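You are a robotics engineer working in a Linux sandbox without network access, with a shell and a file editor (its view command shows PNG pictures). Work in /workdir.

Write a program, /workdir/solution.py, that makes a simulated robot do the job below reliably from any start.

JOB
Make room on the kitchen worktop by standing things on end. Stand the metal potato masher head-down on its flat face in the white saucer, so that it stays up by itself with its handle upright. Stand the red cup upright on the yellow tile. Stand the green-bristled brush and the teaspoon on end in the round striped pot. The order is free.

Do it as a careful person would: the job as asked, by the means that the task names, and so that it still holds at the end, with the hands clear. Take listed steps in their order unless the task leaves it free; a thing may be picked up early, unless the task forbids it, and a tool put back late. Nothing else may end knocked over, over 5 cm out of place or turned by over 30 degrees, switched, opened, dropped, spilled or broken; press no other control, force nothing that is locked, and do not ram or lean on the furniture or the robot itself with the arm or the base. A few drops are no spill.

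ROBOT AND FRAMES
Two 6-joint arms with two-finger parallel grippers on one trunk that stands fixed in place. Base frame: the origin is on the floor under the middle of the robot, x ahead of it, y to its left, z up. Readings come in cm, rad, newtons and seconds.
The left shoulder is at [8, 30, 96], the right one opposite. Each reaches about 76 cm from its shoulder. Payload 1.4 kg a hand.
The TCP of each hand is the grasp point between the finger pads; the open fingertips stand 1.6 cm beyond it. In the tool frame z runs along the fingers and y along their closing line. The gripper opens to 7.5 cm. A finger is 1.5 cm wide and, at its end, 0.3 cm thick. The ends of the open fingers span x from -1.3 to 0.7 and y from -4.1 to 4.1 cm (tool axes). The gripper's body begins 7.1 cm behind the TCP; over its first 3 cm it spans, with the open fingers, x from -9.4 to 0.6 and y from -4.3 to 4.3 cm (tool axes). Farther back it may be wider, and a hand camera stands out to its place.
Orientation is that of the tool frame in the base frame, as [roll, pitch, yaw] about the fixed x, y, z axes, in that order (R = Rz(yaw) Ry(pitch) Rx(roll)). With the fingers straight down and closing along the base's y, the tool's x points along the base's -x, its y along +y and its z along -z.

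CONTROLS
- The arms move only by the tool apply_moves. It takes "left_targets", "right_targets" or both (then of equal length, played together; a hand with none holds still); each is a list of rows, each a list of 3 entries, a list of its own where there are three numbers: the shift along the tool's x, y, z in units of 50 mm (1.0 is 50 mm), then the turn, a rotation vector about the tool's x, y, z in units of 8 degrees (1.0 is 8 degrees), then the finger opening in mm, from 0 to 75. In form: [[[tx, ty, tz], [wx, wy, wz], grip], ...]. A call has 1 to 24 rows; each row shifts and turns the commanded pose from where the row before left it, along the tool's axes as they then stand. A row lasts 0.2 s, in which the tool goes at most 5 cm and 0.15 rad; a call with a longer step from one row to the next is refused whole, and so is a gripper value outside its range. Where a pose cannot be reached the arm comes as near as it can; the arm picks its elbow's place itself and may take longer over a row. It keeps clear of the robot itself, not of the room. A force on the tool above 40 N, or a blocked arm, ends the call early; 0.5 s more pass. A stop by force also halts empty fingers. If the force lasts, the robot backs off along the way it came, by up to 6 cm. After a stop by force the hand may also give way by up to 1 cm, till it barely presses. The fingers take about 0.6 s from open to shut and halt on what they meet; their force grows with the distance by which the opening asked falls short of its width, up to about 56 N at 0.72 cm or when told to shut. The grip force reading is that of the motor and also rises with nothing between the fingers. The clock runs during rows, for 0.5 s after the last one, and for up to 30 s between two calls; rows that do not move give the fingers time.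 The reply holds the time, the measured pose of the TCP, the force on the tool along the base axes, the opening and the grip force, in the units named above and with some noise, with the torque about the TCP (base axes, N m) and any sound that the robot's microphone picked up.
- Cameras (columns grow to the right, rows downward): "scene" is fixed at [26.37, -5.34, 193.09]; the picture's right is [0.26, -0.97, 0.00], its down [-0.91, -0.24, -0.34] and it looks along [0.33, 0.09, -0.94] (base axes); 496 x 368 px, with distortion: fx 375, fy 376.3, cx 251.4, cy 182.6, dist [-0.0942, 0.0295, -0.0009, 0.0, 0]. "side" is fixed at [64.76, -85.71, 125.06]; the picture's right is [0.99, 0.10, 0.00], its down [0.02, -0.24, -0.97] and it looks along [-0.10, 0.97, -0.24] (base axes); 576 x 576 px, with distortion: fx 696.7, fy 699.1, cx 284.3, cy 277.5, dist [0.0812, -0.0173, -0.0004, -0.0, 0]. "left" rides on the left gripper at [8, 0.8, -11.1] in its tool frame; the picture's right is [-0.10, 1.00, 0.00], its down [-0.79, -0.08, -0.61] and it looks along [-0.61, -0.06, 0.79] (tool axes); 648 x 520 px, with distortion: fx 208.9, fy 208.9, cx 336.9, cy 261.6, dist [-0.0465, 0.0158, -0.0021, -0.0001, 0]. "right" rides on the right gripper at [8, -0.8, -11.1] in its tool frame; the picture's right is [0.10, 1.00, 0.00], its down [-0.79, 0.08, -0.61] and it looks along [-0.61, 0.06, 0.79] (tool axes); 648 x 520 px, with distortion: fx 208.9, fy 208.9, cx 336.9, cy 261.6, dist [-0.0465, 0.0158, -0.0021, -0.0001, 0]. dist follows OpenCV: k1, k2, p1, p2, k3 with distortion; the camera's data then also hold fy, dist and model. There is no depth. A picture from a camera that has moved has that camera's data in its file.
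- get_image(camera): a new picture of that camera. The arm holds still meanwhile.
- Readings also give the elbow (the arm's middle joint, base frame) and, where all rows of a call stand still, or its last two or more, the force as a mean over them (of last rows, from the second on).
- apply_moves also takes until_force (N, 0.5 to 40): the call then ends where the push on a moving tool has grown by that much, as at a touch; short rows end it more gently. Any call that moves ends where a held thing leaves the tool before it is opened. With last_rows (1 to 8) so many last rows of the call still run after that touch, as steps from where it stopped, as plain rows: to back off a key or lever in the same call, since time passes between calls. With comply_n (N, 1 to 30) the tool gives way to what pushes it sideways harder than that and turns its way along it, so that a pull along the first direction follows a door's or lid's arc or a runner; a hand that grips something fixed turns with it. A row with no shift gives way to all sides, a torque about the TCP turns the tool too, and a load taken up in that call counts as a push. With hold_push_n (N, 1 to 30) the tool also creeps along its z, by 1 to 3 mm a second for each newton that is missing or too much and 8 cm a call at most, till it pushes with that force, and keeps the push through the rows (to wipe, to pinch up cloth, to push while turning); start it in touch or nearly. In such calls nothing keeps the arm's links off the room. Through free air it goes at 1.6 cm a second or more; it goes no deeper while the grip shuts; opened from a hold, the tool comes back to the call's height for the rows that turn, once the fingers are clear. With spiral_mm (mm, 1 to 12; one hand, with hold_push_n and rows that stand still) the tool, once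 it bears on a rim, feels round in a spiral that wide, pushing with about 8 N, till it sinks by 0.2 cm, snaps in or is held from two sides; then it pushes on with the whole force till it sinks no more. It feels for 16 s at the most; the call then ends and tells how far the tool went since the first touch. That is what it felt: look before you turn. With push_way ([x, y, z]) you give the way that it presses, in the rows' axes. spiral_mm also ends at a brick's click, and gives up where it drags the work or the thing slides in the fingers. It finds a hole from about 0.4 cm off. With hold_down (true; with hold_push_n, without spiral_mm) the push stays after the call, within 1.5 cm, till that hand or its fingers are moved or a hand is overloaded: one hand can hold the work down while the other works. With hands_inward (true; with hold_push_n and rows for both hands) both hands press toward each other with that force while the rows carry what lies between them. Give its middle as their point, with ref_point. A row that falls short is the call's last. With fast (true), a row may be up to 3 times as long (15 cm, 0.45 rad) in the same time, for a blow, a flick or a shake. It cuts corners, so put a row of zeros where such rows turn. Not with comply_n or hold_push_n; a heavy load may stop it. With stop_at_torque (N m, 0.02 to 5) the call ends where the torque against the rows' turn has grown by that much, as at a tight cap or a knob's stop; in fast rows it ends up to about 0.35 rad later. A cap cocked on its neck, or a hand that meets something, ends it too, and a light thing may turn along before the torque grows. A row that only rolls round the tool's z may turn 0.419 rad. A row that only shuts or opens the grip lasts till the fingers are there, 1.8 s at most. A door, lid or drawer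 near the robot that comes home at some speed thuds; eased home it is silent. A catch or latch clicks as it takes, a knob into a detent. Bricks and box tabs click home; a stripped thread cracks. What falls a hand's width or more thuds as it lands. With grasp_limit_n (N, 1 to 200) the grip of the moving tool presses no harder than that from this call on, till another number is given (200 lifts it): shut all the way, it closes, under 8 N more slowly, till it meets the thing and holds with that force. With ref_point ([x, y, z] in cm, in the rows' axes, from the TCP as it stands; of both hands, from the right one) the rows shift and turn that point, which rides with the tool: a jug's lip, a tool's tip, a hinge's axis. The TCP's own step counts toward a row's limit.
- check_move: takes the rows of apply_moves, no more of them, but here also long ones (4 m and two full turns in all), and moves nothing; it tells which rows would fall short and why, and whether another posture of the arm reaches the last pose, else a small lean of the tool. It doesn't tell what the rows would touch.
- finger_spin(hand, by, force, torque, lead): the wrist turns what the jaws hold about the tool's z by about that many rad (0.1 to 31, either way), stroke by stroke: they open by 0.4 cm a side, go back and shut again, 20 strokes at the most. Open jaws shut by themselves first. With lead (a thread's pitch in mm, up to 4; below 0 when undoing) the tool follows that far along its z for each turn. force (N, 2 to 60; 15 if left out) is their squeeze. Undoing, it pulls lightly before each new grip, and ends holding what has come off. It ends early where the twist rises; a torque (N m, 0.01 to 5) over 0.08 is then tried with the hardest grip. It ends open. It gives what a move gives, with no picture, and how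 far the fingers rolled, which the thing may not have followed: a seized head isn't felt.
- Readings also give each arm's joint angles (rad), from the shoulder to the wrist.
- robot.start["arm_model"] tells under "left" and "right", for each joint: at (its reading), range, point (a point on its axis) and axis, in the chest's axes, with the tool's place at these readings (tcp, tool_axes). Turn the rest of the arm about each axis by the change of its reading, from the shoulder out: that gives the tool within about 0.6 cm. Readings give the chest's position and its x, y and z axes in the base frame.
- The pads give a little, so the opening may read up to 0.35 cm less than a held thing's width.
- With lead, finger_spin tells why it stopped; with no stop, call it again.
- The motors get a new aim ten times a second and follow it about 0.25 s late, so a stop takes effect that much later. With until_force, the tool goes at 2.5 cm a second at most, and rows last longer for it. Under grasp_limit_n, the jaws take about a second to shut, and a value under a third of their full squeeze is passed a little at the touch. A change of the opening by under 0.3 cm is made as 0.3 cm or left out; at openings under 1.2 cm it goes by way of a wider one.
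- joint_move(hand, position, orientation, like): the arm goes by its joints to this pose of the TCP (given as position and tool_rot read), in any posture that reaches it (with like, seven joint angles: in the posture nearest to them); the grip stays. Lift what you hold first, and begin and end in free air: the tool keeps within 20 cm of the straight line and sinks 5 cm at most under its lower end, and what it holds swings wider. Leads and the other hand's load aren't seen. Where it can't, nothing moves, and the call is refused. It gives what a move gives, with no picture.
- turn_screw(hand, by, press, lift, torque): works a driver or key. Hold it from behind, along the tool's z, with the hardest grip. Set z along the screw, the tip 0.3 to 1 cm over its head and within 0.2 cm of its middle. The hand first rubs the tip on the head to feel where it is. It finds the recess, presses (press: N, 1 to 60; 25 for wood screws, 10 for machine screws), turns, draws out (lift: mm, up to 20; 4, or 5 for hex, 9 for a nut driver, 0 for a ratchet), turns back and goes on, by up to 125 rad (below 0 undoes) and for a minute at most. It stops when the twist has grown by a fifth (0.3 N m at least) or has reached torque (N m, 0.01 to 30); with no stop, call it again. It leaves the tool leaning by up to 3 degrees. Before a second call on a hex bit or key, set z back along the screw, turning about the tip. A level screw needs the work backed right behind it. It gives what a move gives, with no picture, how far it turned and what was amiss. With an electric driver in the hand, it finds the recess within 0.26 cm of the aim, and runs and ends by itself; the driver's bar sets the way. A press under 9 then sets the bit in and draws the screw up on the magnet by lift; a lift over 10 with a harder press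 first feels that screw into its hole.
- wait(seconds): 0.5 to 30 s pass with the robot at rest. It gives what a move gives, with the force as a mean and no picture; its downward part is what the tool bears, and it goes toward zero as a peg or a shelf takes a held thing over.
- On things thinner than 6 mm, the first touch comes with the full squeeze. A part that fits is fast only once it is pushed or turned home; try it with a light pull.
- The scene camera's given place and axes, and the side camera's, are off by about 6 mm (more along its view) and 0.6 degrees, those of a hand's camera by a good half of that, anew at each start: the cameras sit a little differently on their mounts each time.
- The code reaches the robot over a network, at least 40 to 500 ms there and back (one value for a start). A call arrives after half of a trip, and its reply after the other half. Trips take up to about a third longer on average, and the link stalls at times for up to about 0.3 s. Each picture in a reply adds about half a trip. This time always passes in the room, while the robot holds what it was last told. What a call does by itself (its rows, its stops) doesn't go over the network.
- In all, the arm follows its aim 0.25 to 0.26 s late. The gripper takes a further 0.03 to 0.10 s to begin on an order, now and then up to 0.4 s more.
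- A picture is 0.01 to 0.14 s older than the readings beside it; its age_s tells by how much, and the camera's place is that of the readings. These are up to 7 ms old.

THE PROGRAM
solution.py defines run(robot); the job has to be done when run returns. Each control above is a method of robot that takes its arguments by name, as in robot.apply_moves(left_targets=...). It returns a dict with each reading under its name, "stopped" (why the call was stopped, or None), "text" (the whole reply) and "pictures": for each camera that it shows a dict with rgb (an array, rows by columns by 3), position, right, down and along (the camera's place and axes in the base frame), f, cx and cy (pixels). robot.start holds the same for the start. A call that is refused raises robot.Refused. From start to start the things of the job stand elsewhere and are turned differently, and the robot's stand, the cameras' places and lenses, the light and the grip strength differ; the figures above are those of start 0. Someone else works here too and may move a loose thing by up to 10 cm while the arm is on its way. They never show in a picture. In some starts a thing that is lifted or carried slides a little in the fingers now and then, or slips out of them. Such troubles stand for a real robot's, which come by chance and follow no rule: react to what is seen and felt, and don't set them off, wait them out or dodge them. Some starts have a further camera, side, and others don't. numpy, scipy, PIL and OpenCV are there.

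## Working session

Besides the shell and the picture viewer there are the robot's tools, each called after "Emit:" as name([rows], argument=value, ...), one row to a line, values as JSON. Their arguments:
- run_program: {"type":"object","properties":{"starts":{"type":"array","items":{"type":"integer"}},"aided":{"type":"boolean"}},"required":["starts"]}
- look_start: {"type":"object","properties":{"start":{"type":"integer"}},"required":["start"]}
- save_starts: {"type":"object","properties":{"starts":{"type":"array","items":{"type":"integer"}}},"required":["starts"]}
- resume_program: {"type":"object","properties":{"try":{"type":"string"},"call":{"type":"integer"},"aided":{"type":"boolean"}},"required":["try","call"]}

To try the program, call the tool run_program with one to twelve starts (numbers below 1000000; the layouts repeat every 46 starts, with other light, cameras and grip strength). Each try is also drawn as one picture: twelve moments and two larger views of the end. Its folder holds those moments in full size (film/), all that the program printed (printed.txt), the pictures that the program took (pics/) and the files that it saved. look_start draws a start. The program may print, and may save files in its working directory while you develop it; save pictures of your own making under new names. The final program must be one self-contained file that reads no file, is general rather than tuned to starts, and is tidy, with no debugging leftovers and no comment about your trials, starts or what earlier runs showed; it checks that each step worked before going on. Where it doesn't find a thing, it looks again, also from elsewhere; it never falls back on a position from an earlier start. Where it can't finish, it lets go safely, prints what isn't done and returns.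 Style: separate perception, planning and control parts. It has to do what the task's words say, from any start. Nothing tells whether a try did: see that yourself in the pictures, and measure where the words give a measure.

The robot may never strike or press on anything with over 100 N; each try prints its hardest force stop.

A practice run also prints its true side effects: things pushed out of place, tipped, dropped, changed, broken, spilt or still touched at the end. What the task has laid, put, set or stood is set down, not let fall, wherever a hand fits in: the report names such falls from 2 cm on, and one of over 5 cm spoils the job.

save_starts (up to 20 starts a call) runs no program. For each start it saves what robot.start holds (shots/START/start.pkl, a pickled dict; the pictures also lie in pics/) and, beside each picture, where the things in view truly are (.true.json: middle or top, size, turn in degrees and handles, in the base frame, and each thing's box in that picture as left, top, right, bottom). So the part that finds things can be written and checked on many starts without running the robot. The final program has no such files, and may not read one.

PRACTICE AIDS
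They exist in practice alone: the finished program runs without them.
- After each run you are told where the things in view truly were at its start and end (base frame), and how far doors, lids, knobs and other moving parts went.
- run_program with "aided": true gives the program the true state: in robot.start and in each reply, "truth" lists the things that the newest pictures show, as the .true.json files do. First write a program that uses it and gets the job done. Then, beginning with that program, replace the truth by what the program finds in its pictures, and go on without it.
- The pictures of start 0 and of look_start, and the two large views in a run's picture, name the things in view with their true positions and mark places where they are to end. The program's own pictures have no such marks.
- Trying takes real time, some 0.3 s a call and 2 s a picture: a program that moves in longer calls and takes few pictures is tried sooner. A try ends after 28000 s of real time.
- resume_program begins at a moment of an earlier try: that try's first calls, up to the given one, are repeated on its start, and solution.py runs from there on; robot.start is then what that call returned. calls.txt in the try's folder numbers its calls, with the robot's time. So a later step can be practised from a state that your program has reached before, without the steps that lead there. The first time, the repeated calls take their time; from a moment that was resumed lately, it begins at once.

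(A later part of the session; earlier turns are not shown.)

```bash
cd /workdir; cat src/p8*.py src/p9*.py
```

```text
# ======================================================================
# Control: moving the arms and the fingers
# ======================================================================

class Motion:
    """Moves the arms, in terms of their joint readings, and works the fingers.

    aim and opening are what is commanded, joints and width what is read. The joints trail
    their command by their friction; sense is the way in which each one last went.
    """

    ROWS, ROW_LIMITS = 24, (4.5, 0.14)
    FRICTION, REVERSAL, MOST_LAG = np.array([3.5, 10, 7, 6, 5, 4.5]) / 1000, 0.006, 0.06

    def __init__(self, robot):
        self.robot = robot
        self.arms = {hand: Arm(hand) for hand in HANDS}
        self.joints, self.width = {}, {}
        self.aim = self._read(robot.start)
        self.opening = {hand: 7.5 for hand in HANDS}
        self.sense = {hand: np.zeros(6) for hand in HANDS}

    def _read(self, reply):
        poses = {}
        for hand in HANDS:
            poses[hand] = shift(reply[hand + "_position"])
            poses[hand][:3, :3] = Rotation.from_euler("xyz", reply[hand + "_tool_rot"]).as_matrix()
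            self.joints[hand] = self.arms[hand].joints(poses[hand])
            self.width[hand] = reply[hand + "_grip_width"]
        return poses

    def _play(self, hand, poses, openings):
        """One call, with a row for each pose."""
        steps = unscrew(inverse(np.concatenate([[self.aim[hand]], poses[:-1]])) @ poses)
        rows = [[(step[:3] / 5).tolist(), (step[3:] / (8 * DEG)).tolist(), 10 * float(opening)]
                for step, opening in zip(steps, np.broadcast_to(openings, len(steps)))]
        try:
            reply = self.robot.apply_moves(**{hand + "_targets": rows})
        except self.robot.Refused as refusal:
            raise Setback(f"a move was refused: {refusal}") from refusal
        read = self._read(reply)
        note("move", hand, poses[-1], rows[-1][2], reply)
        self.opening[hand] = rows[-1][2] / 10
        self.aim[hand] = read[hand] if reply["stopped"] else poses[-1]
        if reply["stopped"]:
            self.sense[hand] = np.zeros(6)
            raise Setback(f"the {hand} arm was stopped: {reply['stopped']}")

    def _commands(self, hand, path):
        """What to command so that the joints follow a dense path from where they are."""
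        arm, senses = self.arms[hand], [self.sense[hand]]
        for step in np.diff([self.joints[hand], *path], axis=0):
            senses.append(np.clip(senses[-1] + step / self.REVERSAL, -1, 1))
        self.sense[hand] = senses[-1]
        aimed = arm.joints(self.aim[hand])
        lag = np.clip(aimed - self.joints[hand], -self.MOST_LAG, self.MOST_LAG)
        commands = path + lag + self.FRICTION * (np.array(senses[1:]) - senses[0])
        return np.clip([aimed, *commands], arm.LOW, arm.HIGH)

    def follow(self, hand, path, pace):
        """Go along a dense path of postures, easing in and out."""
        commands = self._commands(hand, path)
        poses = self.arms[hand].tool(commands)
        steps = np.linalg.norm(unscrew(inverse(poses[:-1]) @ poses[1:]).reshape(-1, 2, 3), axis=2)
        marks = np.r_[0, np.cumsum(np.max(steps / self.ROW_LIMITS, axis=1) / pace + 1e-6)]
        calls = int(marks[-1] // (self.ROWS - 3)) + 1
        rows = np.arange(int(marks[-1] / calls) + 3)
        shares = np.cumsum(np.minimum(3, 1 + np.minimum(rows, rows[::-1])))
        for call in range(calls):
            at = marks[-1] * (call + shares / shares[-1]) / calls
            postures = np.stack([np.interp(at, marks, joint) for joint in commands.T], 1)
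            self._play(hand, self.arms[hand].tool(postures), self.opening[hand])

    def travel(self, hand, corners, pace=1.0):
        """Go straight in joint space from corner to corner."""
        for corner in corners:
            self.follow(hand, np.linspace(self.joints[hand], corner, 41)[1:], pace)

    def miss(self, hand, q):
        return offset(*self.arms[hand].tool([q, self.joints[hand]]))

    def rests_at(self, hand, q):
        """Whether an arm, found at these joint readings, has stood still since its last ones."""
        still = self.miss(hand, q) < 0.35
        if not still:
            self.joints[hand] = q
        return still

    def holds_something(self, hand):
        return self.opening[hand] == 0 and self.width[hand] > 0.1

    def _fingers(self, hand, openings):
        self._play(hand, np.tile(self.aim[hand], (len(openings), 1, 1)), openings)

    def grip(self, hand):
        """Close in slowly, then squeeze."""
        self._fingers(hand, [*np.arange(self.opening[hand], 0.9, -0.5)[1:], 0, 0])

    def release(self, hand, opening):
        """Ease the squeeze, then open slowly."""
        first = min(max(self.width[hand], 0.9) + 0.3, opening)
        self._fingers(hand, [*np.arange(first, opening - 0.3, 0.6), opening, opening])


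class Handler:
    """Picks things up and sets them down, watching as it goes."""

    PACE_WITH_LOAD, PACE_NEAR = 0.6, 0.25
    CLOSE, BLOCKED = 0.25, 1.3
    PARTED, MOST_LEAN = 5.0, 5 * DEG

    def __init__(self, motion, eyes):
        self.motion, self.eyes, self.world = motion, eyes, eyes.world
        self.rests = {hand: arm.joints(tool_pose([30, 47 * arm.side, 113], 35 * DEG * arm.side, 45 * DEG))
                      for hand, arm in motion.arms.items()}

    def arm(self, hand):
        return self.eyes.calibration.arms[hand]

    def go(self, hand, q):
        """Travel along a free route. An empty hand opens on the way."""
        space = Space(self.eyes, hand)
        if not space.load:
            self.motion.opening[hand] = 7.5
        route = space.route(self.motion.joints[hand], q, self.motion.width[hand] if space.load else 7.5)
        if route is None:
            raise Setback(f"no free way for the {hand} arm")
        self.motion.travel(hand, route, self.PACE_WITH_LOAD if space.load else 1.0)

    def rest(self, hand):
        if self.motion.miss(hand, self.rests[hand]) > 3:
            self.go(hand, self.rests[hand])

    def glide(self, hand, goal, corrections=0):
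        """Move the tool straight to a pose; gives how far it stays off."""
        start = self.eyes.tool(hand)
        shares = np.linspace(0, 1, 21)[1:, None]
        path = self.arm(hand).joints(start @ screw(shares * unscrew(inverse(start) @ goal)))
        if offset(start, goal) > self.CLOSE:
            self.motion.follow(hand, path, self.PACE_NEAR)
        for _ in range(corrections):
            if self.CLOSE < self.motion.miss(hand, path[-1]) < 2 * self.BLOCKED:
                self.motion.follow(hand, path[-1:], self.PACE_NEAR)
        return offset(self.eyes.tool(hand), goal)

    def reach(self, hand, goal, corrections=1):
        if self.glide(hand, goal, corrections) > self.BLOCKED:
            raise Setback(f"the {hand} hand does not get to where it should")

    def watch(self, hand, points, direction, screens=(), keep_off=None, unlike=()):
        """Bring a hand's camera to where it sees the points; false if there is no way."""
        space = Space(self.eyes, hand, keep_off)
        for q in space.viewpoints(points, direction, screens, unlike)[:4]:
            with contextlib.suppress(Setback):
                self.go(hand, q)
                return True
        return False

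    def _sight(self, thing, planned, cameras):
        """Look at a thing that is about to be gripped."""
        self.eyes.look(cameras, thing)
        if thing.lost or thing.moved(planned) > 1.2:
            raise Setback(f"the {thing.name} is not where it was")

    def pick(self, hand, thing, hold):
        planned, opening = thing.pose, spread_for(hold.width)
        self.rest(opposite(hand))
        self.go(hand, self.arm(hand).joints(planned @ hold.tools @ shift(0, 0, -APPROACH)))
        self._sight(thing, planned, [hand, "scene"])
        self.motion.opening[hand] = opening
        try:
            self.reach(hand, thing.pose @ hold.tools @ shift(0, 0, -2.5))
            self._sight(thing, planned, [hand])
            self.reach(hand, thing.pose @ hold.tools, 2)
            self.motion.grip(hand)
            note("gripped", thing.name, hand, self.motion.width[hand], self.eyes.tool(hand), inverse(hold.seated))
            if not self.motion.holds_something(hand) or self.motion.width[hand] > opening - 0.4:
                raise Setback(f"the fingers did not close on the {thing.name}")
        except Setback:
            thing.misses += [hold.tools] * (not thing.lost)
            thing.lose()
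            self.back_off(hand, opening)
            raise
        along, _, deeper = origin(inverse(self.eyes.tool(hand)) @ thing.pose @ hold.tools)
        thing.hand, thing.grasp = hand, shift(along, 0, deeper) @ inverse(hold.seated)
        self.glide(hand, shift(LIFT * UP) @ self.eyes.tool(hand), 1)

    def back_off(self, hand, opening):
        """Open the fingers and draw them back along themselves."""
        self.motion.release(hand, opening)
        self.glide(hand, self.eyes.tool(hand) @ shift(0, 0, -RETREAT))

    def placement(self, thing, place):
        """The tool pose with which to set the held thing down, or None."""
        hand, other = thing.hand, opposite(thing.hand)
        seated = inverse(thing.grasp)[None]
        hold = Hold(seated, seated, np.array([self.motion.width[hand]]), np.zeros(1), np.zeros(1))
        rest = Body.centres(self.arm(other).links(self.rests[other]), 7.5)
        tools = best_placements(Space(self.eyes, hand, rest), thing, place, hold,
                                self.motion.joints[hand])[1]
        return tools[0] if len(tools) else None

    def _watch_placing(self, thing, down, heights):
        """Bring the free hand's camera to see a placing from the side."""
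        hand, other = thing.hand, opposite(thing.hand)
        path = np.array([shift(height * UP) @ down for height in heights]
                        + [down, down @ shift(0, 0, -RETREAT)])
        balls = Body.centres(self.arm(hand).links(self.arm(hand).joints(path)), 3.0)
        points = apply(path[:-1] @ thing.grasp, thing.shape.hull[:10]).reshape(-1, 3)
        side = unit(np.cross(down[:3, 2], UP) + 0.01 * Y)
        side *= np.sign(side @ (self.arm(other).base - origin(down)))
        self.watch(other, points[self.world.above_rim(points)], side + 0.5 * UP,
                   self.world.screens(thing), balls.reshape(-1, 3))

    def _check_placing(self, thing, place, cameras, measure):
        """Look at a held thing and at its base."""
        if not self.motion.holds_something(thing.hand):
            raise Setback(f"the {thing.name} is no longer in the hand")
        views = self.eyes.look(cameras, place.base)
        if measure:
            self.world.follow_grasp(thing, views, self.eyes.tool(thing.hand))
        if place.base and place.base.lost:
            raise Setback(f"the {place.base.name} is not where it was")

    def put(self, thing, place, down):
        """Carry a thing to a place and set it down there, with the tool at about the pose down."""
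        hand, other = thing.hand, opposite(thing.hand)
        stance = shift(-place.centre) @ down @ thing.grasp
        hover = shift(place.stops[0] * UP) @ down
        if offset(self.eyes.tool(hand), hover) > 5:
            self.rest(other)
        self.go(hand, self.arm(hand).joints(hover))
        measure = thing is not self.world.cup
        if measure:
            self._watch_placing(thing, down, place.stops)
        aim = down
        try:
            for n, height in enumerate(place.stops):
                if n:
                    self.reach(hand, shift(height * UP) @ aim)
                self._check_placing(thing, place, [other] * measure + [hand] + ["scene"] * (n == 0),
                                    measure)
                aim = shift(place.centre) @ stance @ inverse(thing.grasp)
                if offset(aim, down) > 2.2:
                    raise Setback(f"the {thing.name} or its place has shifted")
                self.reach(hand, shift(height * UP) @ aim)
        except Setback:
            if self.motion.holds_something(hand):
                tool = self.eyes.tool(hand)
                self.glide(hand, shift(max(hover[2, 3] - tool[2, 3], 0) * UP) @ tool)
            raise
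        self.glide(hand, shift(-place.press * UP) @ aim, place.press == 0)
        if place.base is self.world.saucer:
            self._balance(thing, shift(-place.press * UP) @ aim)
        self.let_go(thing)

    def _balance(self, thing, down):
        """Part the fingers to see if a thing stands by itself.

        One that leans has its foot on the saucer's slope, and is moved the way that it leans.
        """
        hand = thing.hand
        for _ in range(3):
            self.motion.release(hand, self.PARTED)
            lean = self.world.lean(thing, self.eyes.look([hand, opposite(hand)]))
            note("lean", lean)
            if np.linalg.norm(lean) < self.MOST_LEAN:
                return
            self.motion.grip(hand)
            if not self.motion.holds_something(hand):
                raise Setback(f"the {thing.name} has tipped over")
            down = shift(0.6 * unit(lean)) @ down
            self.glide(hand, shift(LIFT * UP) @ down, 1)
            self.glide(hand, down)

    def let_go(self, thing):
        hand = thing.hand
        thing.pose = self.eyes.tool(hand) @ thing.grasp
        note("release", thing.name, thing.pose)
        self.world.set_down(thing)
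        self.back_off(hand, spread_for(max(self.motion.width[hand], 0.7)))


# ======================================================================
# The job
# ======================================================================

class Job:
    """Surveys the worktop, then stands each thing in its place until all are seen there."""

    ATTEMPTS, SEARCHES = 10, 8
    # For each look of the survey: the middle of a patch of worktop, and the way to the camera.
    SURVEY = (((60, 15), (-1, 1, 1)), ((45, 15), (-0.3, 0, 1)), ((65, -5), (-1, 0, 0.5)),
              ((50, 0), (-1, -0.5, 1)), ((75, 10), (-1, 0, 0.3)))

    def __init__(self, robot):
        self.motion = Motion(robot)
        self.eyes = Eyes(robot, self.motion)
        self.world = self.eyes.world
        self.handler = Handler(self.motion, self.eyes)
        self.planner = Planner(self.eyes, self.handler.rests)
        self.things = [self.world.masher, self.world.cup, self.world.spoon, self.world.brush]
        self.visited = {hand: [] for hand in HANDS}
        self.attempts, self.searches = collections.Counter(), collections.Counter()
        self.random = np.random.default_rng(0)

    def view_from(self, hand, centre, direction):
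        """Take a hand to a new viewpoint on a patch of the worktop."""
        patch = ring(12, WORKTOP, 8)[0] + [*centre, 0]
        if self.handler.watch(hand, patch, direction, unlike=self.visited[hand]):
            self.visited[hand].append(self.motion.joints[hand])

    def survey(self):
        for hand, arm in self.motion.arms.items():
            raised = tool_pose([29, 30 * arm.side, max(100, self.motion.aim[hand][2, 3])], 0, 0)
            self.motion.travel(hand, [arm.joints(raised), self.handler.rests[hand]])
        self.eyes.picture("scene")
        for hand, arm in self.motion.arms.items():
            mirror = np.array([1, arm.side, 1])
            self.eyes.picture(hand)
            for centre, direction in self.SURVEY:
                self.view_from(hand, centre * mirror[:2], direction * mirror)
                self.eyes.picture(hand)
            self.handler.rest(hand)
        self.eyes.calibrate()

    def seek(self, thing):
        """Look for a lost thing from more and more places."""
        while thing.lost:
            self.searches[thing] += 1
            if self.searches[thing] > self.SEARCHES:
                raise Setback(f"the {thing.name} is not to be found")
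            centre = self.random.uniform((45, -25), (70, 25))
            if thing.pose is not None and self.searches[thing] % 3:
                centre = thing.pose[:2, 3]
            free = [hand for hand in HANDS if not any(held.hand == hand for held in self.things)]
            hand = free[int(centre[1] + self.random.normal(0, 10) < 0) % len(free)]
            self.view_from(hand, centre, UP + self.random.normal(size=3) / 2)
            self.eyes.look([hand], thing)
            self.handler.rest(hand)
            if thing.lost:
                self.eyes.look(["scene"], thing)
        self.searches[thing] = 0

    def take(self, thing):
        """Pick a thing up; gives the place that the grip was chosen for."""
        plans = self.planner.plans(thing, may_detour=self.attempts[thing] < self.ATTEMPTS - 3)
        if not plans:
            self.attempts[thing] += self.ATTEMPTS // 2
            raise Setback(f"no way to take the {thing.name}")
        plan = plans[0]
        note("plan", thing.name, plan.hand, plan.hold, plan.place.base is not None)
        self.handler.pick(plan.hand, thing, plan.hold)
        return plan.place

    def put(self, thing, *places):
        """Set a held thing down at the first of the places that it can get to."""
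        for place in places:
            down = self.handler.placement(thing, place)
            if down is not None:
                return self.handler.put(thing, place, down)
        raise Setback(f"the {thing.name} can't be set down as it sits in the hand")

    def move(self, thing):
        """Take a thing to its berth, or to a layby from which it can get there."""
        goal = berth(self.world, thing)
        for needed in (self.world.hob, goal.base, thing):
            self.seek(needed)
        if self.world.in_place(thing):
            return
        place = goal if thing.hand else self.take(thing)
        hand = thing.hand
        self.put(thing, place, self.planner.anywhere(thing))
        self.eyes.look([hand, opposite(hand), "scene"], thing, goal.base)

    def recover(self):
        """After a setback: see to a hand that has lost its load, clear the view and look anew."""
        for thing in self.things:
            if thing.hand and not self.motion.holds_something(thing.hand):
                hand = thing.hand
                with contextlib.suppress(Setback):
                    self.handler.let_go(thing)
                if not thing.stowed:
                    thing.lose()
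                self.eyes.look([hand, "scene"], thing)
        if not any(thing.hand for thing in self.things):
            self.park()

    def park(self):
        for hand in HANDS:
            with contextlib.suppress(Setback):
                self.handler.rest(hand)
        self.eyes.look(["scene"])

    def give_up(self, thing):
        """Get rid of a held thing safely."""
        for _ in range(3):
            if thing.hand:
                try:
                    self.put(thing, self.planner.anywhere(thing))
                except Setback:
                    self.recover()
        if thing.hand:
            tool = self.eyes.tool(thing.hand)
            height = thing.points(tool @ thing.grasp)[:, 2].min() - WORKTOP
            with contextlib.suppress(Setback):
                self.handler.glide(thing.hand, shift(-height * UP) @ tool)
            with contextlib.suppress(Setback):
                self.handler.let_go(thing)

    def due(self):
        """The things that are still to be moved, a held one first."""
        things = [thing for thing in self.things if not self.world.in_place(thing)
                  and self.attempts[thing] < self.ATTEMPTS and self.searches[thing] <= self.SEARCHES]
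        return sorted(things, key=lambda thing: not thing.hand)

    def run(self):
        self.survey()
        while self.due():
            thing = self.due()[0]
            self.attempts[thing] += 1
            try:
                self.move(thing)
            except Setback as setback:
                print(f"Setback: {setback}.")
                note("setback", str(setback))
                self.recover()
            if thing not in self.due():
                self.give_up(thing)
            if not self.due():
                self.park()
        undone = [thing.name for thing in self.things if not self.world.in_place(thing)]
        print("Not done: " + ", ".join(undone) if undone else "All four things stand in their places.")


def run(robot):
    Job(robot).run()
```

```bash
cd /workdir; cat src/p7*.py
```

```text
# ======================================================================
# Planning: free space, routes and viewpoints
# ======================================================================

class Space:
    """Where one arm can go, as things stand."""

    FAR = 1e3
    # Boxes around the fixed kitchen, from the hob's front knob: the worktop, the hob, its
    # knobs and grates, what stands along the wall, the boiler, the tap and the side counter.
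    KITCHEN = np.array([((-14.7, -FAR, -FAR), (FAR, FAR, 0)), ((-7.3, -5.3, -FAR), (FAR, FAR, 0.8)),
                        ((-1.8, -1.8, -FAR), (FAR, 1.8, 3.6)), ((-5, 7, -FAR), (FAR, FAR, 6)),
                        ((30, -FAR, -FAR), (FAR, FAR, FAR)), ((8, -FAR, 43), (FAR, FAR, FAR)),
                        ((16, -FAR, -FAR), (FAR, -86, FAR)), ((-FAR, -FAR, -FAR), (FAR, -101, FAR))])
    TRUNK = np.array([((-FAR, -FAR, -FAR), (12, FAR, 99))])
    UNSEEN = np.array([((28, -FAR, -FAR), (FAR, FAR, 104)), ((48, -FAR, -FAR), (FAR, FAR, FAR)),
                       ((-FAR, -FAR, -FAR), (FAR, -62, FAR))])
    PADDING = np.where(np.arange(len(Body.RADII)) < len(Body.RADII) + Body.FINGERS.start, 0.8, 0)
    BRUSH_IN_POT = np.array([((-8, -8, 9), (8, 8, 22))])
    MARGIN, STEP = 3.0, 1.5

    def __init__(self, eyes, hand, other_balls=None):
        world = eyes.world
        self.eyes, self.hand, self.arm = eyes, hand, eyes.calibration.arms[hand]
        self.things = [thing for thing in world.standing() if not thing.stowed]
        self.load = next((thing for thing in world.loose if thing.hand == hand), None)
        self.other = eyes.balls(opposite(hand)) if other_balls is None else other_balls
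        boxes = [self.TRUNK]
        if world.hob.pose is not None:
            boxes.append(self.KITCHEN + origin(world.hob.pose))
        if any(thing.pose is None for thing in (world.hob, world.masher, world.pot)):
            boxes.append(self.UNSEEN)
        if world.brush.stowed:
            boxes.append(self.BRUSH_IN_POT + origin(world.pot.pose))
        self.boxes = np.concatenate(boxes)
        self.random = np.random.default_rng(0)

    def room(self, points, ignore=()):
        """Distance from points to the nearest obstacle, the other arm included."""
        flat = points.reshape(-1, 3).astype(np.float32)
        axes = np.ascontiguousarray(flat.T)
        gaps = np.full(len(flat), self.FAR, np.float32)
        for low, high in self.boxes[..., None].astype(np.float32):
            gaps = np.minimum(gaps, np.maximum(low - axes, axes - high).max(0))

        def near(cloud, reach):
            low, high = np.float32([cloud.min(0) - reach, cloud.max(0) + reach])[..., None]
            return np.flatnonzero(((axes > low) & (axes < high)).all(0))

        for thing in self.things:
            if thing not in ignore:
                some = near(thing.points(), 9)
                local = apply(inverse(thing.pose).astype(np.float32), flat[some])
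                gaps[some] = np.minimum(gaps[some], thing.shape.distance(local))
        some = near(self.other, 14)
        radii = np.resize(Body.RADII, len(self.other)) + 2
        gaps[some] = np.minimum(gaps[some], (cdist(flat[some], self.other) - radii).min(1))
        return gaps.reshape(points.shape[:-1])

    def clearance(self, q, opening, load=None, ignore=()):
        """Least gap around the arm, and around the points of a load in its tool frame."""
        links = self.arm.links(q)
        gaps = self.room(Body.centres(links, opening), ignore) - Body.RADII - self.PADDING
        if load is not None:
            gaps = np.concatenate([gaps, self.room(apply(links[-1], load), ignore)], -1)
        return np.where(self.arm.leeway(q) > -0.02, gaps.min(-1), -self.FAR)

    def _free(self, start, goal, opening, load, margin):
        """Whether a straight path in joint space keeps a margin, which may narrow toward its ends."""
        path = subdivide(start, goal, lambda q: Body.centres(self.arm.links(q), opening), self.STEP)
        gaps = self.clearance(path, opening, load)
        steps = np.arange(len(path))
        wanted = np.minimum(gaps[0] + 0.05 * steps, gaps[-1] + 0.05 * steps[::-1]) - 0.3
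        return np.all(gaps >= np.minimum(wanted, margin))

    def _escapes(self, q):
        """Postures with the tool raised, or drawn back toward the shoulder."""
        tool = self.arm.tool(q)
        inward = unit((self.arm.base - origin(tool)) * (1, 1, 0))
        back, up = grid((0, 6, 13), (0, 4, 9, 16))
        tools = shift(back[1:, None] * inward + up[1:, None] * UP) @ tool
        return np.clip(self.arm.joints(tools), self.arm.LOW + 0.02, self.arm.HIGH - 0.02)

    def route(self, start, goal, opening):
        """Corners of a short free path in joint space, or None.

        Stops are scattered around the straight path. Those that can be reached from either end
        are collected, the nearest first, until two of them can be joined.
        """
        load = None if self.load is None else apply(self.load.grasp, self.load.shape.hull)
        if self._free(start, goal, opening, load, self.MARGIN):
            return [goal]
        shares, scales = self.random.uniform((0, 0.05), (1, 0.8), (1000, 2)).T[..., None]
        stops = start + shares * (goal - start) + scales * self.random.normal(size=(1000, 6))
        stops = stops[self.arm.leeway(stops) > 0.05]
        stops = stops[self.clearance(stops, opening, load) > self.MARGIN]
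        weights = np.array([2, 2, 1.5, 1, 1, 0.5])
        stops = stops[np.argsort(cdist(stops * weights, np.array([start, goal]) * weights).sum(1))]
        escapes = np.stack([self._escapes(start), self._escapes(goal)], 1).reshape(-1, 6)
        escapes = escapes[self.clearance(escapes, opening, load) > self.MARGIN / 2]
        stops = np.concatenate([stops[:6], escapes, stops[6:40], stops[40::6]])
        for margin in (self.MARGIN, self.MARGIN / 2.5):
            trees = [[start]], [[goal]]
            for stop in stops:
                links = [next((branch for branch in tree[:6]
                               if self._free(branch[-1], stop, opening, load, margin)), None)
                         for tree in trees]
                if links[0] and links[1]:
                    return links[0][1:] + [stop] + links[1][::-1]
                for tree, link in zip(trees, links):
                    if link:
                        tree.insert(1, link + [stop])
        return None

    def viewpoints(self, points, direction, screens, unlike=()):
        """Postures whose camera sees the points, best first.

        Good ones are close, lie in the direction from the points and differ from those in unlike.
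        """
        q, tools = self.eyes.postures[self.hand]
        cameras = tools @ self.eyes.calibration.mount(self.hand)
        lens = self.eyes.lenses[self.hand]
        clear = cv2.erode(np.float32(~lens.hidden), np.ones((25, 25)), borderValue=0)
        shown = sample(clear, lens.pixels(apply(inverse(cameras), points))) > 0.5
        q, cameras, shown = (a[shown.mean(1) > 0.6] for a in (q, cameras, shown))
        eye = origin(cameras)[:, None]
        rays = unit(points - eye)
        own = Body.centres(self.arm.links(q), 7.5)[:, Body.LINKS]
        shown &= ~overlaps(rays, own - eye, Body.RADII[Body.LINKS] + 0.5)
        shown &= ~overlaps(rays, self.other - eye, np.resize(Body.RADII, len(self.other)) + 0.3)
        for centre, radius in screens:
            shown &= in_sight(points - eye, (centre - eye), radius)
        toward = eye[:, 0] - points.mean(0)
        cost = np.maximum(np.linalg.norm(toward, axis=1), 20) * (2 - unit(toward) @ unit(direction))
        cost += 250 * (1 - shown.mean(1)) + 2 * np.abs(q - self.eyes.motion.joints[self.hand]).max(1)
        for earlier in unlike:
            cost += 40 * np.exp(-np.sum((q - earlier) ** 2, 1) / 1.5)
        q = q[np.argsort(cost)[:1500]]
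        return q[self.clearance(q, 7.5) > self.MARGIN]


# ======================================================================
# Planning: grasps and placements
# ======================================================================

APPROACH, LIFT, RETREAT = 7.0, 3.0, 6.0


@dataclass
class Hold:
    """Ways to grip a thing, with the width that the fingers must pass and a cost.

    tools are the tool's poses in the thing's frame before the fingers shut, seated after.
    Holds of one kind end up seated alike.
    """
    tools: np.ndarray
    seated: np.ndarray
    width: np.ndarray
    cost: np.ndarray
    kind: np.ndarray

    def __getitem__(self, index):
        return Hold(*(values[index] for values in vars(self).values()))

    def cheapest(self):
        """The cheapest possible hold of each kind."""
        order = ranked(self.cost)
        return self[order[np.sort(np.unique(self.kind[order], return_index=True)[1])]]


def ranked(cost):
    """The numbers of the finite costs, lowest first."""
    return np.argsort(cost)[:np.isfinite(cost).sum()]


def strain(arm, q):
    """A cost that grows toward the joints' ends, and is infinite beyond them."""
    leeway = arm.leeway(q)
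    return np.where(leeway > 0.02, 1.5 * np.clip(1 - leeway / 0.3, 0, 1) ** 2, np.inf)


def crowding(gap, least):
    """A cost that grows as a gap narrows, and is infinite below the least."""
    return np.where(gap >= least, 2 * np.clip(1 - (gap - least) / 1.2, 0, 1) ** 2, np.inf)


def spread_for(width):
    """The opening with which the fingers pass over a width."""
    return np.minimum(width + 2.0, 7.5)


def pinches(thing, places, closings, slants, depth=0.0):
    """Holds at places (x, y, z, width, cost), from all round each closing direction.

    closings turn the closing line from the thing's y about its z. slants (a level swing and a dip
    in degrees, and a cost) set that line askew, which the fingers straighten out as they shut.
    The place comes to lie depth beyond the TCP, or as much more as the worktop demands.
    """
    places, slants = np.array(places, float), np.array(slants) * (DEG, DEG, 1)
    p, closing, angle, s = grid(range(len(places)), np.array(closings) * DEG,
                                np.arange(0, 360, 5) * DEG, range(len(slants)))
    swing, dip, slant_cost = slants[s].T
    width = np.ceil(4 * (places[p, 3] + 1.5 * np.abs(np.sin(swing))) / np.cos(swing)) / 4
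    aimed = turn("z", closing) @ turn("y", angle)
    up = thing.pose[2, :3]
    turns = swing[:, None] * up, dip[:, None] * np.cross(aimed[:, :3, 1], up)
    tools = (screw(np.c_[places[p, :3], turns[0]]) @ screw(np.c_[0 * turns[1], turns[1]])) @ aimed
    height, down, aslant = (thing.pose @ tools)[:, 2, [3, 2, 1]].T * np.c_[[1, -1, 1]]
    tip_z, tip_radius = Body.FINGER[0, 1:]
    missing = WORKTOP + tip_radius + np.abs(aslant) * (width + 1) / 2 - height
    depths = np.maximum(depth, tip_z + missing / np.maximum(down, 0.1))
    back = shift(0, 0, -depths)
    hold = Hold(tools @ back, shift(places[p, :3]) @ aimed @ back, width,
                places[p, 4] + slant_cost, np.arange(len(p)) // len(slants))
    return hold[(depths < 1.5) & (down > -0.1)]


def holds(world, thing):
    """All ways to grip a thing as it lies or stands now."""
    if thing is world.cup:
        return pinches(thing, [(0, 0, 3.8, 6.2, 0), (0, 0, 4.5, 6.2, 0.2), (0, 0, 5.1, 6.4, 0.8)],
                       range(0, 360, 15), [(0, 0, 0)], 0.2)
    slants = [(swing, dip, (swing / 18) ** 2 + (dip / 4.5) ** 2)
              for swing in range(-40, 41, 10) for dip in (-8, -4, 0, 4, 8)]
    if thing is world.masher:
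        places = [(0, 0, z, 1.6, abs(z - 16) / 10) for z in np.arange(11, 23, 1.5)]
        if thing.pose[2, 2] > 0.7:
            return pinches(thing, places, (0, 180), [(a, 0, (a / 25) ** 2) for a in range(-30, 31, 6)])
        return pinches(thing, places, (90, 270) if abs(thing.pose[2, 1]) > 0.7 else (0, 180), slants)
    if thing is world.brush:
        places = [(x, 0, 0.55, 1.9, 0) for x in (-7, -5, -4, -3, -1, 1)]
        places += [(2.2, 0, 0.55, 2.3, 0), (3.6, 0, 0.55, 3.4, 0.3), (5.2, 0, 0.55, 3.4, 0.5)]
    else:
        places = [(-5.5, 0, 0.18, 0.7, 0.8), (-4.7, 0, 0.27, 0.7, 0.3), (-4, 0, 0.35, 0.7, 0),
                  (-3.2, 0, 0.5, 0.7, 0), (-2.4, 0, 0.63, 0.7, 0), (0, 0, 1.0, 0.45, 0.5)]
    return pinches(thing, places, (0, 180), slants)


def pick_costs(space, thing, poses, hold):
    """What it costs an arm to approach, grip and lift a thing at poses, one for each hold."""
    tools = poses @ hold.tools
    stops = [tools @ shift(0, 0, -back) for back in (0, 2.5, APPROACH)] + [shift(LIFT * UP) @ tools]
    q = space.arm.joints(np.stack(stops, 1))
    cost = strain(space.arm, q).max(1)
    for width in np.unique(hold.width[np.isfinite(cost)]):
        some = np.flatnonzero((hold.width == width) & np.isfinite(cost))
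        opening = spread_for(width)
        into_thing = hold.tools[some] @ inverse(tools[some])
        balls = apply(into_thing[:, None], Body.centres(space.arm.links(q[some, :2]), opening))
        to_thing = thing.shape.distance(balls) - Body.RADII - space.PADDING
        # Judged a little higher too, since the fingertips may touch the worktop.
        raised = space.arm.joints(shift(0.9 * UP) @ tools[some])
        cost[some] += crowding(space.clearance(raised, opening, ignore=[thing]), 0.3)
        cost[some] += crowding(space.clearance(q[some, 0], opening, ignore=[thing]), -0.6) / 10
        cost[some] += crowding(space.clearance(q[some, 2], 7.5, ignore=[thing]), 1.0) / 2
        cost[some] += crowding(to_thing.min((1, 2)), 0.1) / 2
        swung = apply(tools[some] @ inverse(hold.seated[some]), thing.shape.hull[:12])
        swung[..., 2] = np.maximum(swung[..., 2], WORKTOP + 2)
        cost[some] += crowding(space.room(swung, ignore=[thing]).min(1), -0.5)
    return cost


@dataclass
class Berth:
    """Where a thing is to stand on a base. It comes in from above, and is checked at some stops.

    At the end it is pressed down a little. stances are its upright poses, with costs. Each of the
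    variants is an offset and a lean along the hand's heading, a height to let go at, and a cost.
    """
    base: Thing
    floor: float
    stops: tuple
    press: float
    stances: list
    variants: np.ndarray

    @property
    def centre(self):
        return origin(self.base.pose) + self.floor * UP

    def placements(self, thing, hold):
        """Tool poses that set a thing down here: the holds' numbers, the poses and the costs."""
        numbers, tools, costs = [], [], []
        heading, variant = grid(np.arange(-100, 101, 8) * DEG, range(len(self.variants)))
        aside, lean, height, cost = self.variants[variant].T
        for stance, stance_cost in self.stances:
            points = apply(stance, thing.shape.hull)
            foot = points[points[:, 2] < points[:, 2].min() + 0.5]
            low, high = foot.min(0), foot.max(0)
            held = shift(-np.r_[(low + high)[:2] / 2, low[2]]) @ stance @ hold.seated
            forward = held[:, :3, 2] * (1, 1, 0) - 0.01 * held[:, :3, 0]
            facing_ahead = turn("z", -np.arctan2(forward[:, 1], forward[:, 0]))
            raised = height + np.abs(np.sin(lean)) * (high - low)[:2].min() / 2
            spots = shift(self.centre) @ turn("z", heading) @ shift(aside, 0, raised) @ turn("y", lean)
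            fitting = np.flatnonzero(held[:, 2, 2] < 0.2)
            tools.append((spots @ (facing_ahead @ held)[fitting, None]).reshape(-1, 4, 4))
            numbers.append(np.repeat(fitting, len(spots)))
            costs.append(np.tile(cost + stance_cost, len(fitting)))
        return np.concatenate(numbers), np.concatenate(tools), np.concatenate(costs)


def berth(world, thing):
    """Where the job wants a thing."""
    upright = [(np.eye(4), 0)]
    if thing is world.masher:
        return Berth(world.saucer, world.SAUCER_FLOOR, (6.0, 2.0), 0.4, upright, np.zeros((1, 4)))
    if thing is world.cup:
        aside, lean = grid((0, -0.8, -1.5, -2.1), np.arange(-12, 7, 3) * DEG)
        return Berth(world.tile, world.TILE_TOP, (LIFT,), 1.3, upright,
                     np.c_[aside, lean, 0 * lean, aside ** 2 + 15 * np.abs(lean)])
    # The spoon is to lean away from the hand, which leaves the near side to the brush.
    ends, best_aside, best_lean = ((0, 1), 0.7, 6 * DEG) if thing is world.spoon else ((1.5, 0), -0.7, 0)
    stances = [(turn("y", side * 90 * DEG), cost) for side, cost in zip((1, -1), ends)]
    aside, lean, height = grid((-0.7, 0, 0.7), np.array([-6, 0, 6]) * DEG, (0.2, 0.8, 1.4))
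    cost = np.abs(aside - best_aside) + 5 * np.abs(lean - best_lean) + 1.5 * height
    return Berth(world.pot, world.POT_FLOOR, (world.POT_RIM + 1.5, world.POT_RIM - 4), 0, stances,
                 np.c_[aside, lean, height, cost])


@dataclass
class Layby:
    """Poses on the bare worktop, with costs, in which a thing may be laid down for a new grip."""
    poses: np.ndarray
    costs: np.ndarray
    base, centre, stops, press = None, WORKTOP * UP, (LIFT,), 0.4

    def placements(self, thing, hold):
        numbers, spots = grid(np.arange(len(hold.cost)), np.arange(len(self.poses)))
        return numbers, self.poses[spots] @ hold.seated[numbers], self.costs[spots]


def best_placements(space, thing, place, hold, near=None):
    """The holds with which an arm can set a thing down, cheapest first, and their tool poses."""
    found = []
    for some in batches(len(hold.cost), 30):
        numbers, tools, cost = place.placements(thing, hold[some])
        q = space.arm.joints(tools)
        cost = cost + hold.cost[some[numbers]] + 0.3 * np.abs(q[:, 4:]).sum(1) + strain(space.arm, q)
        if near is not None:
            cost += 2 * np.abs(q - near).max(1)
        best = ranked(cost)[:3000]
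        found.append((some[numbers[best]], tools[best], cost[best]))
    numbers, tools, cost = map(np.concatenate, zip(*found))
    opening = spread_for(hold.width.min(initial=7.5))

    def along(some, rises, least):
        """The cost of the way in and out for some placements."""
        path = shift(rises[:, None] * UP) @ tools[some, None]
        q = space.arm.joints(np.concatenate([path, tools[some, None] @ shift(0, 0, -RETREAT)], 1))
        points = apply(path @ inverse(hold.seated[numbers[some], None]), thing.shape.hull[:20])
        points[..., 2] = np.maximum(points[..., 2], place.centre[2] + 1.5)
        gaps = space.clearance(q, opening, ignore=[thing]).min(1)
        return (strain(space.arm, q).max(1) + crowding(gaps, least)
                + crowding(space.room(points, ignore=[thing]).min((1, 2)), 0.2))

    total = np.full(len(cost), np.inf)
    hopeful = ranked(cost)[:12000]
    lift = 0.9 * (place.base is None)
    for some in (hopeful[run] for run in batches(len(hopeful), 500)):
        if len(some) and cost[some[0]] < total.min() + 1.5:
            total[some] = cost[some] + along(some, np.array([lift]), 0.3)
    some = ranked(total)[:700]
    total = cost[some] + along(some, np.linspace(lift, place.stops[0], int(place.stops[0] // 3) + 1), 0.3)
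    order = ranked(total)
    order = order[np.sort(np.unique(numbers[some[order]], return_index=True)[1])]
    return replace(hold[numbers[some[order]]], cost=total[order]), tools[some[order]]


@dataclass
class Plan:
    """One hand takes a thing with a hold and sets it down at a place."""
    hand: str
    hold: Hold
    place: object


class Planner:
    """Chooses hand and hold for a thing. It may go by way of a layby, for a better grip."""

    DETOUR = 2.5

    def __init__(self, eyes, rests):
        self.eyes, self.world, self.rests = eyes, eyes.world, rests
        self.random = np.random.default_rng(0)

    def _spaces(self):
        """Each arm's free space while the other one rests."""
        arms = self.eyes.calibration.arms
        return [Space(self.eyes, hand, Body.centres(arms[other].links(self.rests[other]), 7.5))
                for hand, other in zip(HANDS, HANDS[::-1])]

    def _free_poses(self, thing, rest, count):
        """Poses on the bare worktop that leave room around a thing."""
        low, high = self.world.bare()
        places = self.random.uniform(low, high, (count, 2))
        poses = shift(*places.T, WORKTOP) @ turn("z", self.random.uniform(-np.pi, np.pi, count)) @ rest
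        points = apply(poses, thing.shape.hull)
        free = ((points[..., :2] > low + 2.5) & (points[..., :2] < high - 2.5)).all((1, 2))
        for other in self.world.standing():
            if other is not thing:
                free &= other.shape.distance(apply(inverse(other.pose), points)).min(1) > 2.5
        return poses[free]

    def _layby(self, thing, hold, spaces):
        """The poses from which a thing can best be taken to its berth."""
        poses = self._free_poses(thing, thing.nearest_rest(), 4000)
        costs = np.full(len(poses), np.inf)
        for space in spaces:
            good = best_placements(space, thing, berth(self.world, thing), hold.cheapest())[0][:25]
            for n, cost in enumerate(good.cost):
                picks = pick_costs(space, thing, poses, good[np.full(len(poses), n)])
                costs = np.minimum(costs, picks + cost)
        best = ranked(costs)[:250]
        return Layby(poses[best], costs[best] + self.DETOUR)

    def anywhere(self, thing):
        """A layby for a held thing that can't go where it should.

        Failing its usual rest it may take another, or be let go of as it hangs in the fingers.
        """
        rests = list(thing.shape.rests)
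        for tool in tool_pose(np.zeros(3), 0, np.array([0, 30, 60]) * DEG):
            points = apply(tool, np.r_[apply(thing.grasp, thing.shape.hull), [1.6 * UP]])
            rests.append(shift(-points[:, 2].min() * UP) @ tool @ thing.grasp)
        poses = [self._free_poses(thing, rest, 2000) for rest in rests]
        return Layby(np.concatenate(poses), np.repeat(4.0 * np.arange(len(rests)), list(map(len, poses))))

    def plans(self, thing, may_detour):
        """Plans for a thing, cheapest first."""
        hold, spaces = holds(self.world, thing), self._spaces()
        for miss in thing.misses:
            hold.cost = hold.cost + 2 * np.exp(-offset(hold.tools, miss) / 3)
        picks = [replace(hold, cost=hold.cost + pick_costs(space, thing, thing.pose, hold)).cheapest()
                 for space in spaces]

        def toward(place):
            found = [best_placements(space, thing, place, pick)[0] for space, pick in zip(spaces, picks)]
            return [Plan(hand, good[n], place) for hand, good in zip(HANDS, found)
                    for n in range(len(good.cost))]

        plans = toward(berth(self.world, thing))
        if not plans or may_detour and min(plan.hold.cost for plan in plans) > 2 * self.DETOUR:
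            plans += toward(self._layby(thing, hold, spaces))
        return sorted(plans, key=lambda plan: plan.hold.cost)
```

```bash
cd /workdir; cat src/p5*.py; cat dev/ed.py dev/build.sh dev/fk.sh dev/short.sh; cat dev/st.py; cat dev/gv.py | head -60
```

```text
# ======================================================================
# Perception: fitting shapes to pictures
# ======================================================================

class Sight:
    """The evidence that one view gives for poses of a shape.

    The poses are given in a frame; screens are balls that hide what lies behind them.
    """

    GRAZING = 0.25

    def __init__(self, view, shape, frame=np.eye(4), screens=(), lying=True):
        self.view, self.shape = view, shape
        self.frame = inverse(view.pose) @ frame
        self.screens = [(apply(inverse(view.pose), centre).astype(np.float32), radius)
                        for centre, radius in screens]
        self.spots = [group for group in shape.spots if lying or group[0] != "wood"]

    def _open(self, points):
        """Whether the screens leave points in the camera's frame in sight."""
        return np.all([in_sight(points, *screen) for screen in self.screens], 0)

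    def worth(self, pose):
        """The share of the outline that is seen, times the pixels to a centimetre."""
        distance = np.linalg.norm(apply(self.frame @ pose, self.shape.middle))
        return np.isfinite(self.edges(pose[None], 1.2)).mean() * self.view.focal[0] / distance

    def edges(self, poses, reach):
        """For each edge probe, by how much the contrast across it exceeds that along it.

        Pixels as far as reach to either side are compared. Unseen probes give nan.
        """
        local = (self.frame @ poses).astype(np.float32)
        points, tangents, wide, thick, normals = self.shape.edges.transpose(1, 0, 2)
        rays = points - origin(inverse(local))[:, None]
        out = np.cross(tangents, rays)
        distance = np.sqrt(np.einsum("...i,...i", out, out)) + 1e-6
        extent = np.hypot(*(np.einsum("nmi,mi->nm", out, axis) for axis in (wide, thick))) / distance
        extent /= np.sqrt(np.maximum(1 - (extent / distance) ** 2, 0.2))
        least = (local[:, 2, :3] @ points.T + local[:, 2, 3:]) * (reach / self.view.focal[0])
        extent = np.where(extent > 0, np.maximum(extent, least), 0)
        outline = points + out * (extent / distance)[..., None]
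        seen = apply(local, outline)
        uv = self.view.pixels(seen)
        along = reach * unit(self.view.pixels(apply(local, outline + 0.2 * tangents)) - uv)
        contrasts = []
        for step in (along[..., ::-1] * np.float32([1, -1]), along):
            change = sample(self.view.tones(), uv + step) - sample(self.view.tones(), uv - step)
            contrasts.append(1 / (1 + 4 * np.sqrt(change ** 2 @ np.float32([1, 4, 3]))))
        front = np.einsum("nmi,mi->nm", rays, normals) <= 0
        return np.where(front & self._open(seen), contrasts[1] - contrasts[0], np.nan)

    def colours(self, poses):
        """How many colour probes are seen, and how well all the colours agree, from 0 to 1."""
        local = (self.frame @ poses).astype(np.float32)
        camera = origin(inverse(local))
        count, groups, agreement = (np.zeros(len(poses)) for _ in range(3))
        for colour, points, normals in self.spots:
            seen = apply(local, points)
            fit = self.view.colour(colour, self.view.pixels(seen))
            grazing = self.GRAZING * np.outer(*(np.linalg.norm(v, axis=1) for v in (camera, normals)))
            valid = camera @ normals.T - np.sum(points * normals, 1) >= grazing
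            valid &= self._open(seen) & np.isfinite(fit)
            number = valid.sum(1)
            mean = np.where(valid, fit, 0).sum(1) / np.maximum(number, 1)
            agreement += np.log(0.05 + 0.95 * mean) * (number > 0)
            groups += number > 0
            count += number
        return count * (groups / max(len(self.spots), 1)), np.exp(agreement / np.maximum(groups, 1))


class Fit:
    """Searches for the pose with which a shape best explains some sights."""

    CHANCE_COLOUR, CHANCE_EDGE, NO_COLOUR, KEPT = 0.4, 0.1, 0.7, 12

    def __init__(self, sights):
        self.sights = sights
        self.random = np.random.default_rng(0)

    def focused(self, pose, count):
        """A fit with those sights that show a pose best."""
        worths = np.array([sight.worth(pose) for sight in self.sights])
        return Fit([self.sights[n] for n in np.argsort(-worths)[:count] if worths[n] > 1])

    def score(self, poses, reach=None):
        """Evidence beyond chance, summed over the probes; without reach, of colours alone."""
        flat = poses.reshape(-1, 4, 4)
        total = np.zeros(len(flat))
        for sight, some in itertools.product(self.sights, batches(len(flat), 3000)):
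            count, agreement = sight.colours(flat[some])
            total[some] += count * (agreement - self.CHANCE_COLOUR)
            if reach:
                total[some] += np.nansum(sight.edges(flat[some], reach) - self.CHANCE_EDGE, 1)
        return total.reshape(poses.shape[:-2])

    def quality(self, pose):
        """How many whole outlines the sights add up to, and how well they support a pose."""
        if not self.sights:
            return 0, 0
        edges = np.array([sight.edges(pose[None], 1.2)[0] for sight in self.sights])
        count, agreement = np.array([sight.colours(pose[None]) for sight in self.sights])[..., 0].T
        seen = np.isfinite(edges).sum()
        colours = count @ agreement / count.sum() if count.any() else self.NO_COLOUR
        return seen / edges.shape[1], colours * np.nansum(edges) / max(seen, 1)

    def refine(self, pivot, tail, spread, reaches=(2, 1.5, 1.2, 1.2, 1.2), tries=48):
        """The best pose of the form pivot @ screw(twist) @ tail.

        A cross-entropy search for twists of about the given spread, one round for each reach.
        """
        best = np.zeros(6)
        steps = self.random.normal(size=(2 * tries, 6))
        for reach in reaches:
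            steps[0] = 0
            twists = best + steps
            scores = self.score(pivot @ screw(twists * spread) @ tail, reach)
            scores -= 0.1 * np.sum(twists ** 2 * (spread > 0), -1)
            kept = twists[np.argsort(-scores)[:self.KEPT]]
            best = kept[0]
            steps = self.random.normal(size=(tries, self.KEPT)) @ (kept - best)
            steps *= self.random.uniform(0.3, 1.2, (tries, 1)) / np.sqrt(self.KEPT)
        return pivot @ screw(best * spread) @ tail

    def search(self, pivots, tails, spread, seeds=5):
        """The best pose near any of many guesses, each a pivot with its tail."""
        poses = pivots @ tails
        chosen, scores = np.arange(len(poses)), 0
        for n, sight in enumerate(self.sights, 1):
            scores = scores + Fit([sight]).score(poses[chosen])
            order = np.argsort(-scores)[:max(len(poses) // (4 * n), 500)]
            chosen, scores = chosen[order], scores[order]
        chosen = chosen[:500]
        scores = self.score(poses[chosen], 3)
        marks = apply(poses[chosen], self.sights[0].shape.edges[::12, 0])
        found = []
        while len(found) < seeds and np.isfinite(scores).any():
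            n = chosen[scores.argmax()]
            scores[np.linalg.norm(marks - marks[scores.argmax()], axis=-1).max(1) < 2.5] = -np.inf
            pose = self.focused(poses[n], 3).refine(pivots[n], tails[n], spread, (3, 2.5, 2, 1.5))
            found.append((self.score(pose, 1.5), pose, tails[n]))
        _, pose, tail = max(found, key=lambda entry: entry[0])
        return self.focused(pose, 5).refine(pose @ inverse(tail), tail, spread / 3)


class Mosaic:
    """A view from above, merged from pictures, of what stands out from the wood around it.

    It finds a flat, shiny thing, which has no colour of its own.
    """

    CELL, REACH, HEIGHT = 0.25, 36, 0.8

    def __init__(self, views, low, high, blocks):
        x, y = np.meshgrid(*map(np.arange, low, high, [self.CELL] * 2), indexing="ij")
        self.places = np.stack([x, y, np.full(x.shape, WORKTOP + self.HEIGHT)], -1)
        total, weights = 0, 0.2
        for view in views:
            uv = view.project(self.places)
            flat = cv2.remap(view.rgb, uv, None, cv2.INTER_LINEAR, borderMode=cv2.BORDER_REPLICATE)
            odd = np.linalg.norm(np.log((flat + 20.0) / (cv2.medianBlur(flat, 25) + 20.0)), axis=2)
            ahead = [apply(inverse(view.pose), block) for block in blocks]
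            covered = view.hidden | view.shadow(block for block in ahead if block[:, 2].min() > 1)
            rays = origin(view.pose) - self.places
            sharpness = view.focal[0] * rays[..., 2] / np.sum(rays ** 2, -1)
            weight = cv2.remap(np.uint8(~covered), uv, None, cv2.INTER_NEAREST)
            weight = weight * np.minimum(sharpness / 3, 1) ** 2
            total, weights = total + weight * np.clip(odd / 0.3 - 0.3, 0, 1), weights + weight
        self.image = np.float32(total / weights)

    def _template(self, shape):
        """Weights that count for the shape's outline from above, and against a band around it."""
        steps = np.arange(-self.REACH, self.REACH + 1) * self.CELL
        points = np.stack(grid(steps, steps, np.arange(0.2, 1.2, 0.3)), 1)
        gaps = shape.distance(points).reshape(len(steps), len(steps), -1).min(-1)
        inside, band = gaps < 0.1, (gaps > 0.7) & (gaps < 1.8)
        return np.float32(inside / inside.sum() - 1.5 * band / band.sum())

    def matches(self, shape, count):
        """The level poses at which a shape fits best, and how well, up to 1."""
        template = self._template(shape)
        angles = np.arange(0, 360, 6.0)
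        scores = np.array([cv2.filter2D(self.image, -1, cv2.warpAffine(
            template, cv2.getRotationMatrix2D((self.REACH, self.REACH), angle, 1), template.shape),
            borderType=cv2.BORDER_CONSTANT) for angle in angles])
        best = scores.max(0)
        peaks = np.argwhere(best == ndimage.maximum_filter(best, 9))
        rows, columns = peaks[np.argsort(-best[tuple(peaks.T)])[:count]].T
        headings = angles[scores[:, rows, columns].argmax(0)] * DEG
        return (shift(self.places[rows, columns] - self.HEIGHT * UP) @ turn("z", headings),
                best[rows, columns])


def sub(f,a,b,n=1):
    f='/workdir/src/'+[x for x in __import__('os').listdir('/workdir/src') if x.startswith(f)][0]
    s=open(f).read(); assert s.count(a)>=1,(f,a); assert n==0 or s.count(a)==1,('many',f,a); open(f,'w').write(s.replace(a,b))
def between(f,a,b,new):
    f='/workdir/src/'+[x for x in __import__('os').listdir('/workdir/src') if x.startswith(f)][0]
    s=open(f).read(); i=s.index(a); j=s.index(b,i) if b else len(s); open(f,'w').write(s[:i]+new+s[j:])
#!/bin/bash
cd /workdir; cat src/p*.py > dev/sol.py; cat dev/sol.py dev/logger.py $1 > solution.py; python3 -m pyflakes solution.py 2>/dev/null; python3 -c "import ast;ast.parse(open('solution.py').read())"
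#!/bin/bash
export OMP_NUM_THREADS=1 OPENBLAS_NUM_THREADS=1
(python3 fake.py "range(0,23)" $1 > a.txt 2>&1 & python3 fake.py "range(23,46)" $1 > b.txt 2>&1; wait)
cat a.txt b.txt | sed -E 's/move ([0-9]+)s calls [0-9]+ pics [0-9]+ cpu ([0-9]+) gap/\1 c\2/; s/ mas:l1\.[0-9]//; s/ cup:r[01]\.[0-9]//; s/ OK//; s/tea:/t/g; s/bru:/b/g; s/@[0-9]+//' | cut -c1-200 | paste -sd'|' | fold -w 4000
#!/bin/bash
python3 lg.py "$@" | sed -E 's/ d [-0-9. ]+\| was/ was/; s/teaspoon/sp/g; s/ \| slid [-0-9. ]+(y-?[0-9]+)?//; s/ \| kept [-0-9. ]+(y-?[0-9]+)?//; s/stopped in row/row/; s/ +$//' | cut -c1-150
"""support of true and shifted poses, look by look"""
from lg import *
import sol
sol.note=lambda *a:None
def looks(run):
    T={}; cur=[]; cal=None; held=None
    for kind,cpu,a in events(run):
        if kind=='picture':
            v=mkview(a[0],a[1]); cur.append(v)
            for e in a[2] or []:
                if 'centre' in e: T[e['name']]=e
        elif kind=='gripped': held=a[0]
        elif kind=='release': held=None
        elif kind=='move' and cur:
            if cal: yield a[3]['time'],cur,dict(T),held
            cur=[]
        elif kind=='cal':
            if not cal: cur=[]
            cal=a
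def tp(k,e):
    P=tpose(k,e); P[2,3]=e['centre'][2]-MID[k][2]; return P
if __name__=='__main__':
    rng=np.random.default_rng(0); rows=[]
    for run in ['009_start0','009_start1/','009_start4','009_start6','009_start8','009_start11']:
        for t,V,T,held in looks(run):
            if run=='009_start6' and t>200: break
            W=World()
            for th in W.loose:
                e=T[NAMES[th.name]]; th.pose=tp(th.name,e); th.lost=False; th.ok=th.name!=held and e.get('tilt',0)<8 and th.pose[2,3]<92.6
            for th in W.loose:
                if not th.ok: continue
                P=th.pose
                for mode,VV in(('all',V),('scene',[v for v in V if v.camera=='scene'])):
                    if not VV: continue
                    for d in(0,rng.uniform(2,4),rng.uniform(5,10)):
                        a=rng.uniform(0,6.3); th.pose=shift(d*np.cos(a)+rng.normal()*.2,d*np.sin(a)+rng.normal()*.2,0)@P
                        fit=W._fit(th,VV).focused(th.pose,3); seen,s0=fit.quality(th.pose)
                        if seen>.2:
                            Q=W._settle(th,fit); rows.append((run,t,th.name,mode,d,seen,s0,fit.quality(Q)[1],apart(Q,P),''.join(v.camera[0] for v in VV)))
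                th.pose=P
    pickle.dump(rows,open('st.pkl','wb'))
from lg import *
# gv.py name kind runs... : pictures of each grasp/follow event with the estimate drawn
name,what=sys.argv[1:3]; ims=[]
for run in sys.argv[3:]:
    V=[]; t=0
    for kind,cpu,a in events(run):
        if kind=='move': V=[]; t=a[3]['time']
        if kind=='picture': V.append((a[0],a[1]))
        if kind==what and a[0]==name:
            for c,d in V:
                v=mkview(c,d)
                try: im=draw(v,SH[name],a[1],size=240,pad=1.3)
                except ValueError: continue
                cv2.putText(im,f'{run[4:]} {t:.0f} {c}',(2,12),0,.42,(255,255,0),1); ims.append(im)
            V=[]
save('gv',tile(ims[:30],6))
```

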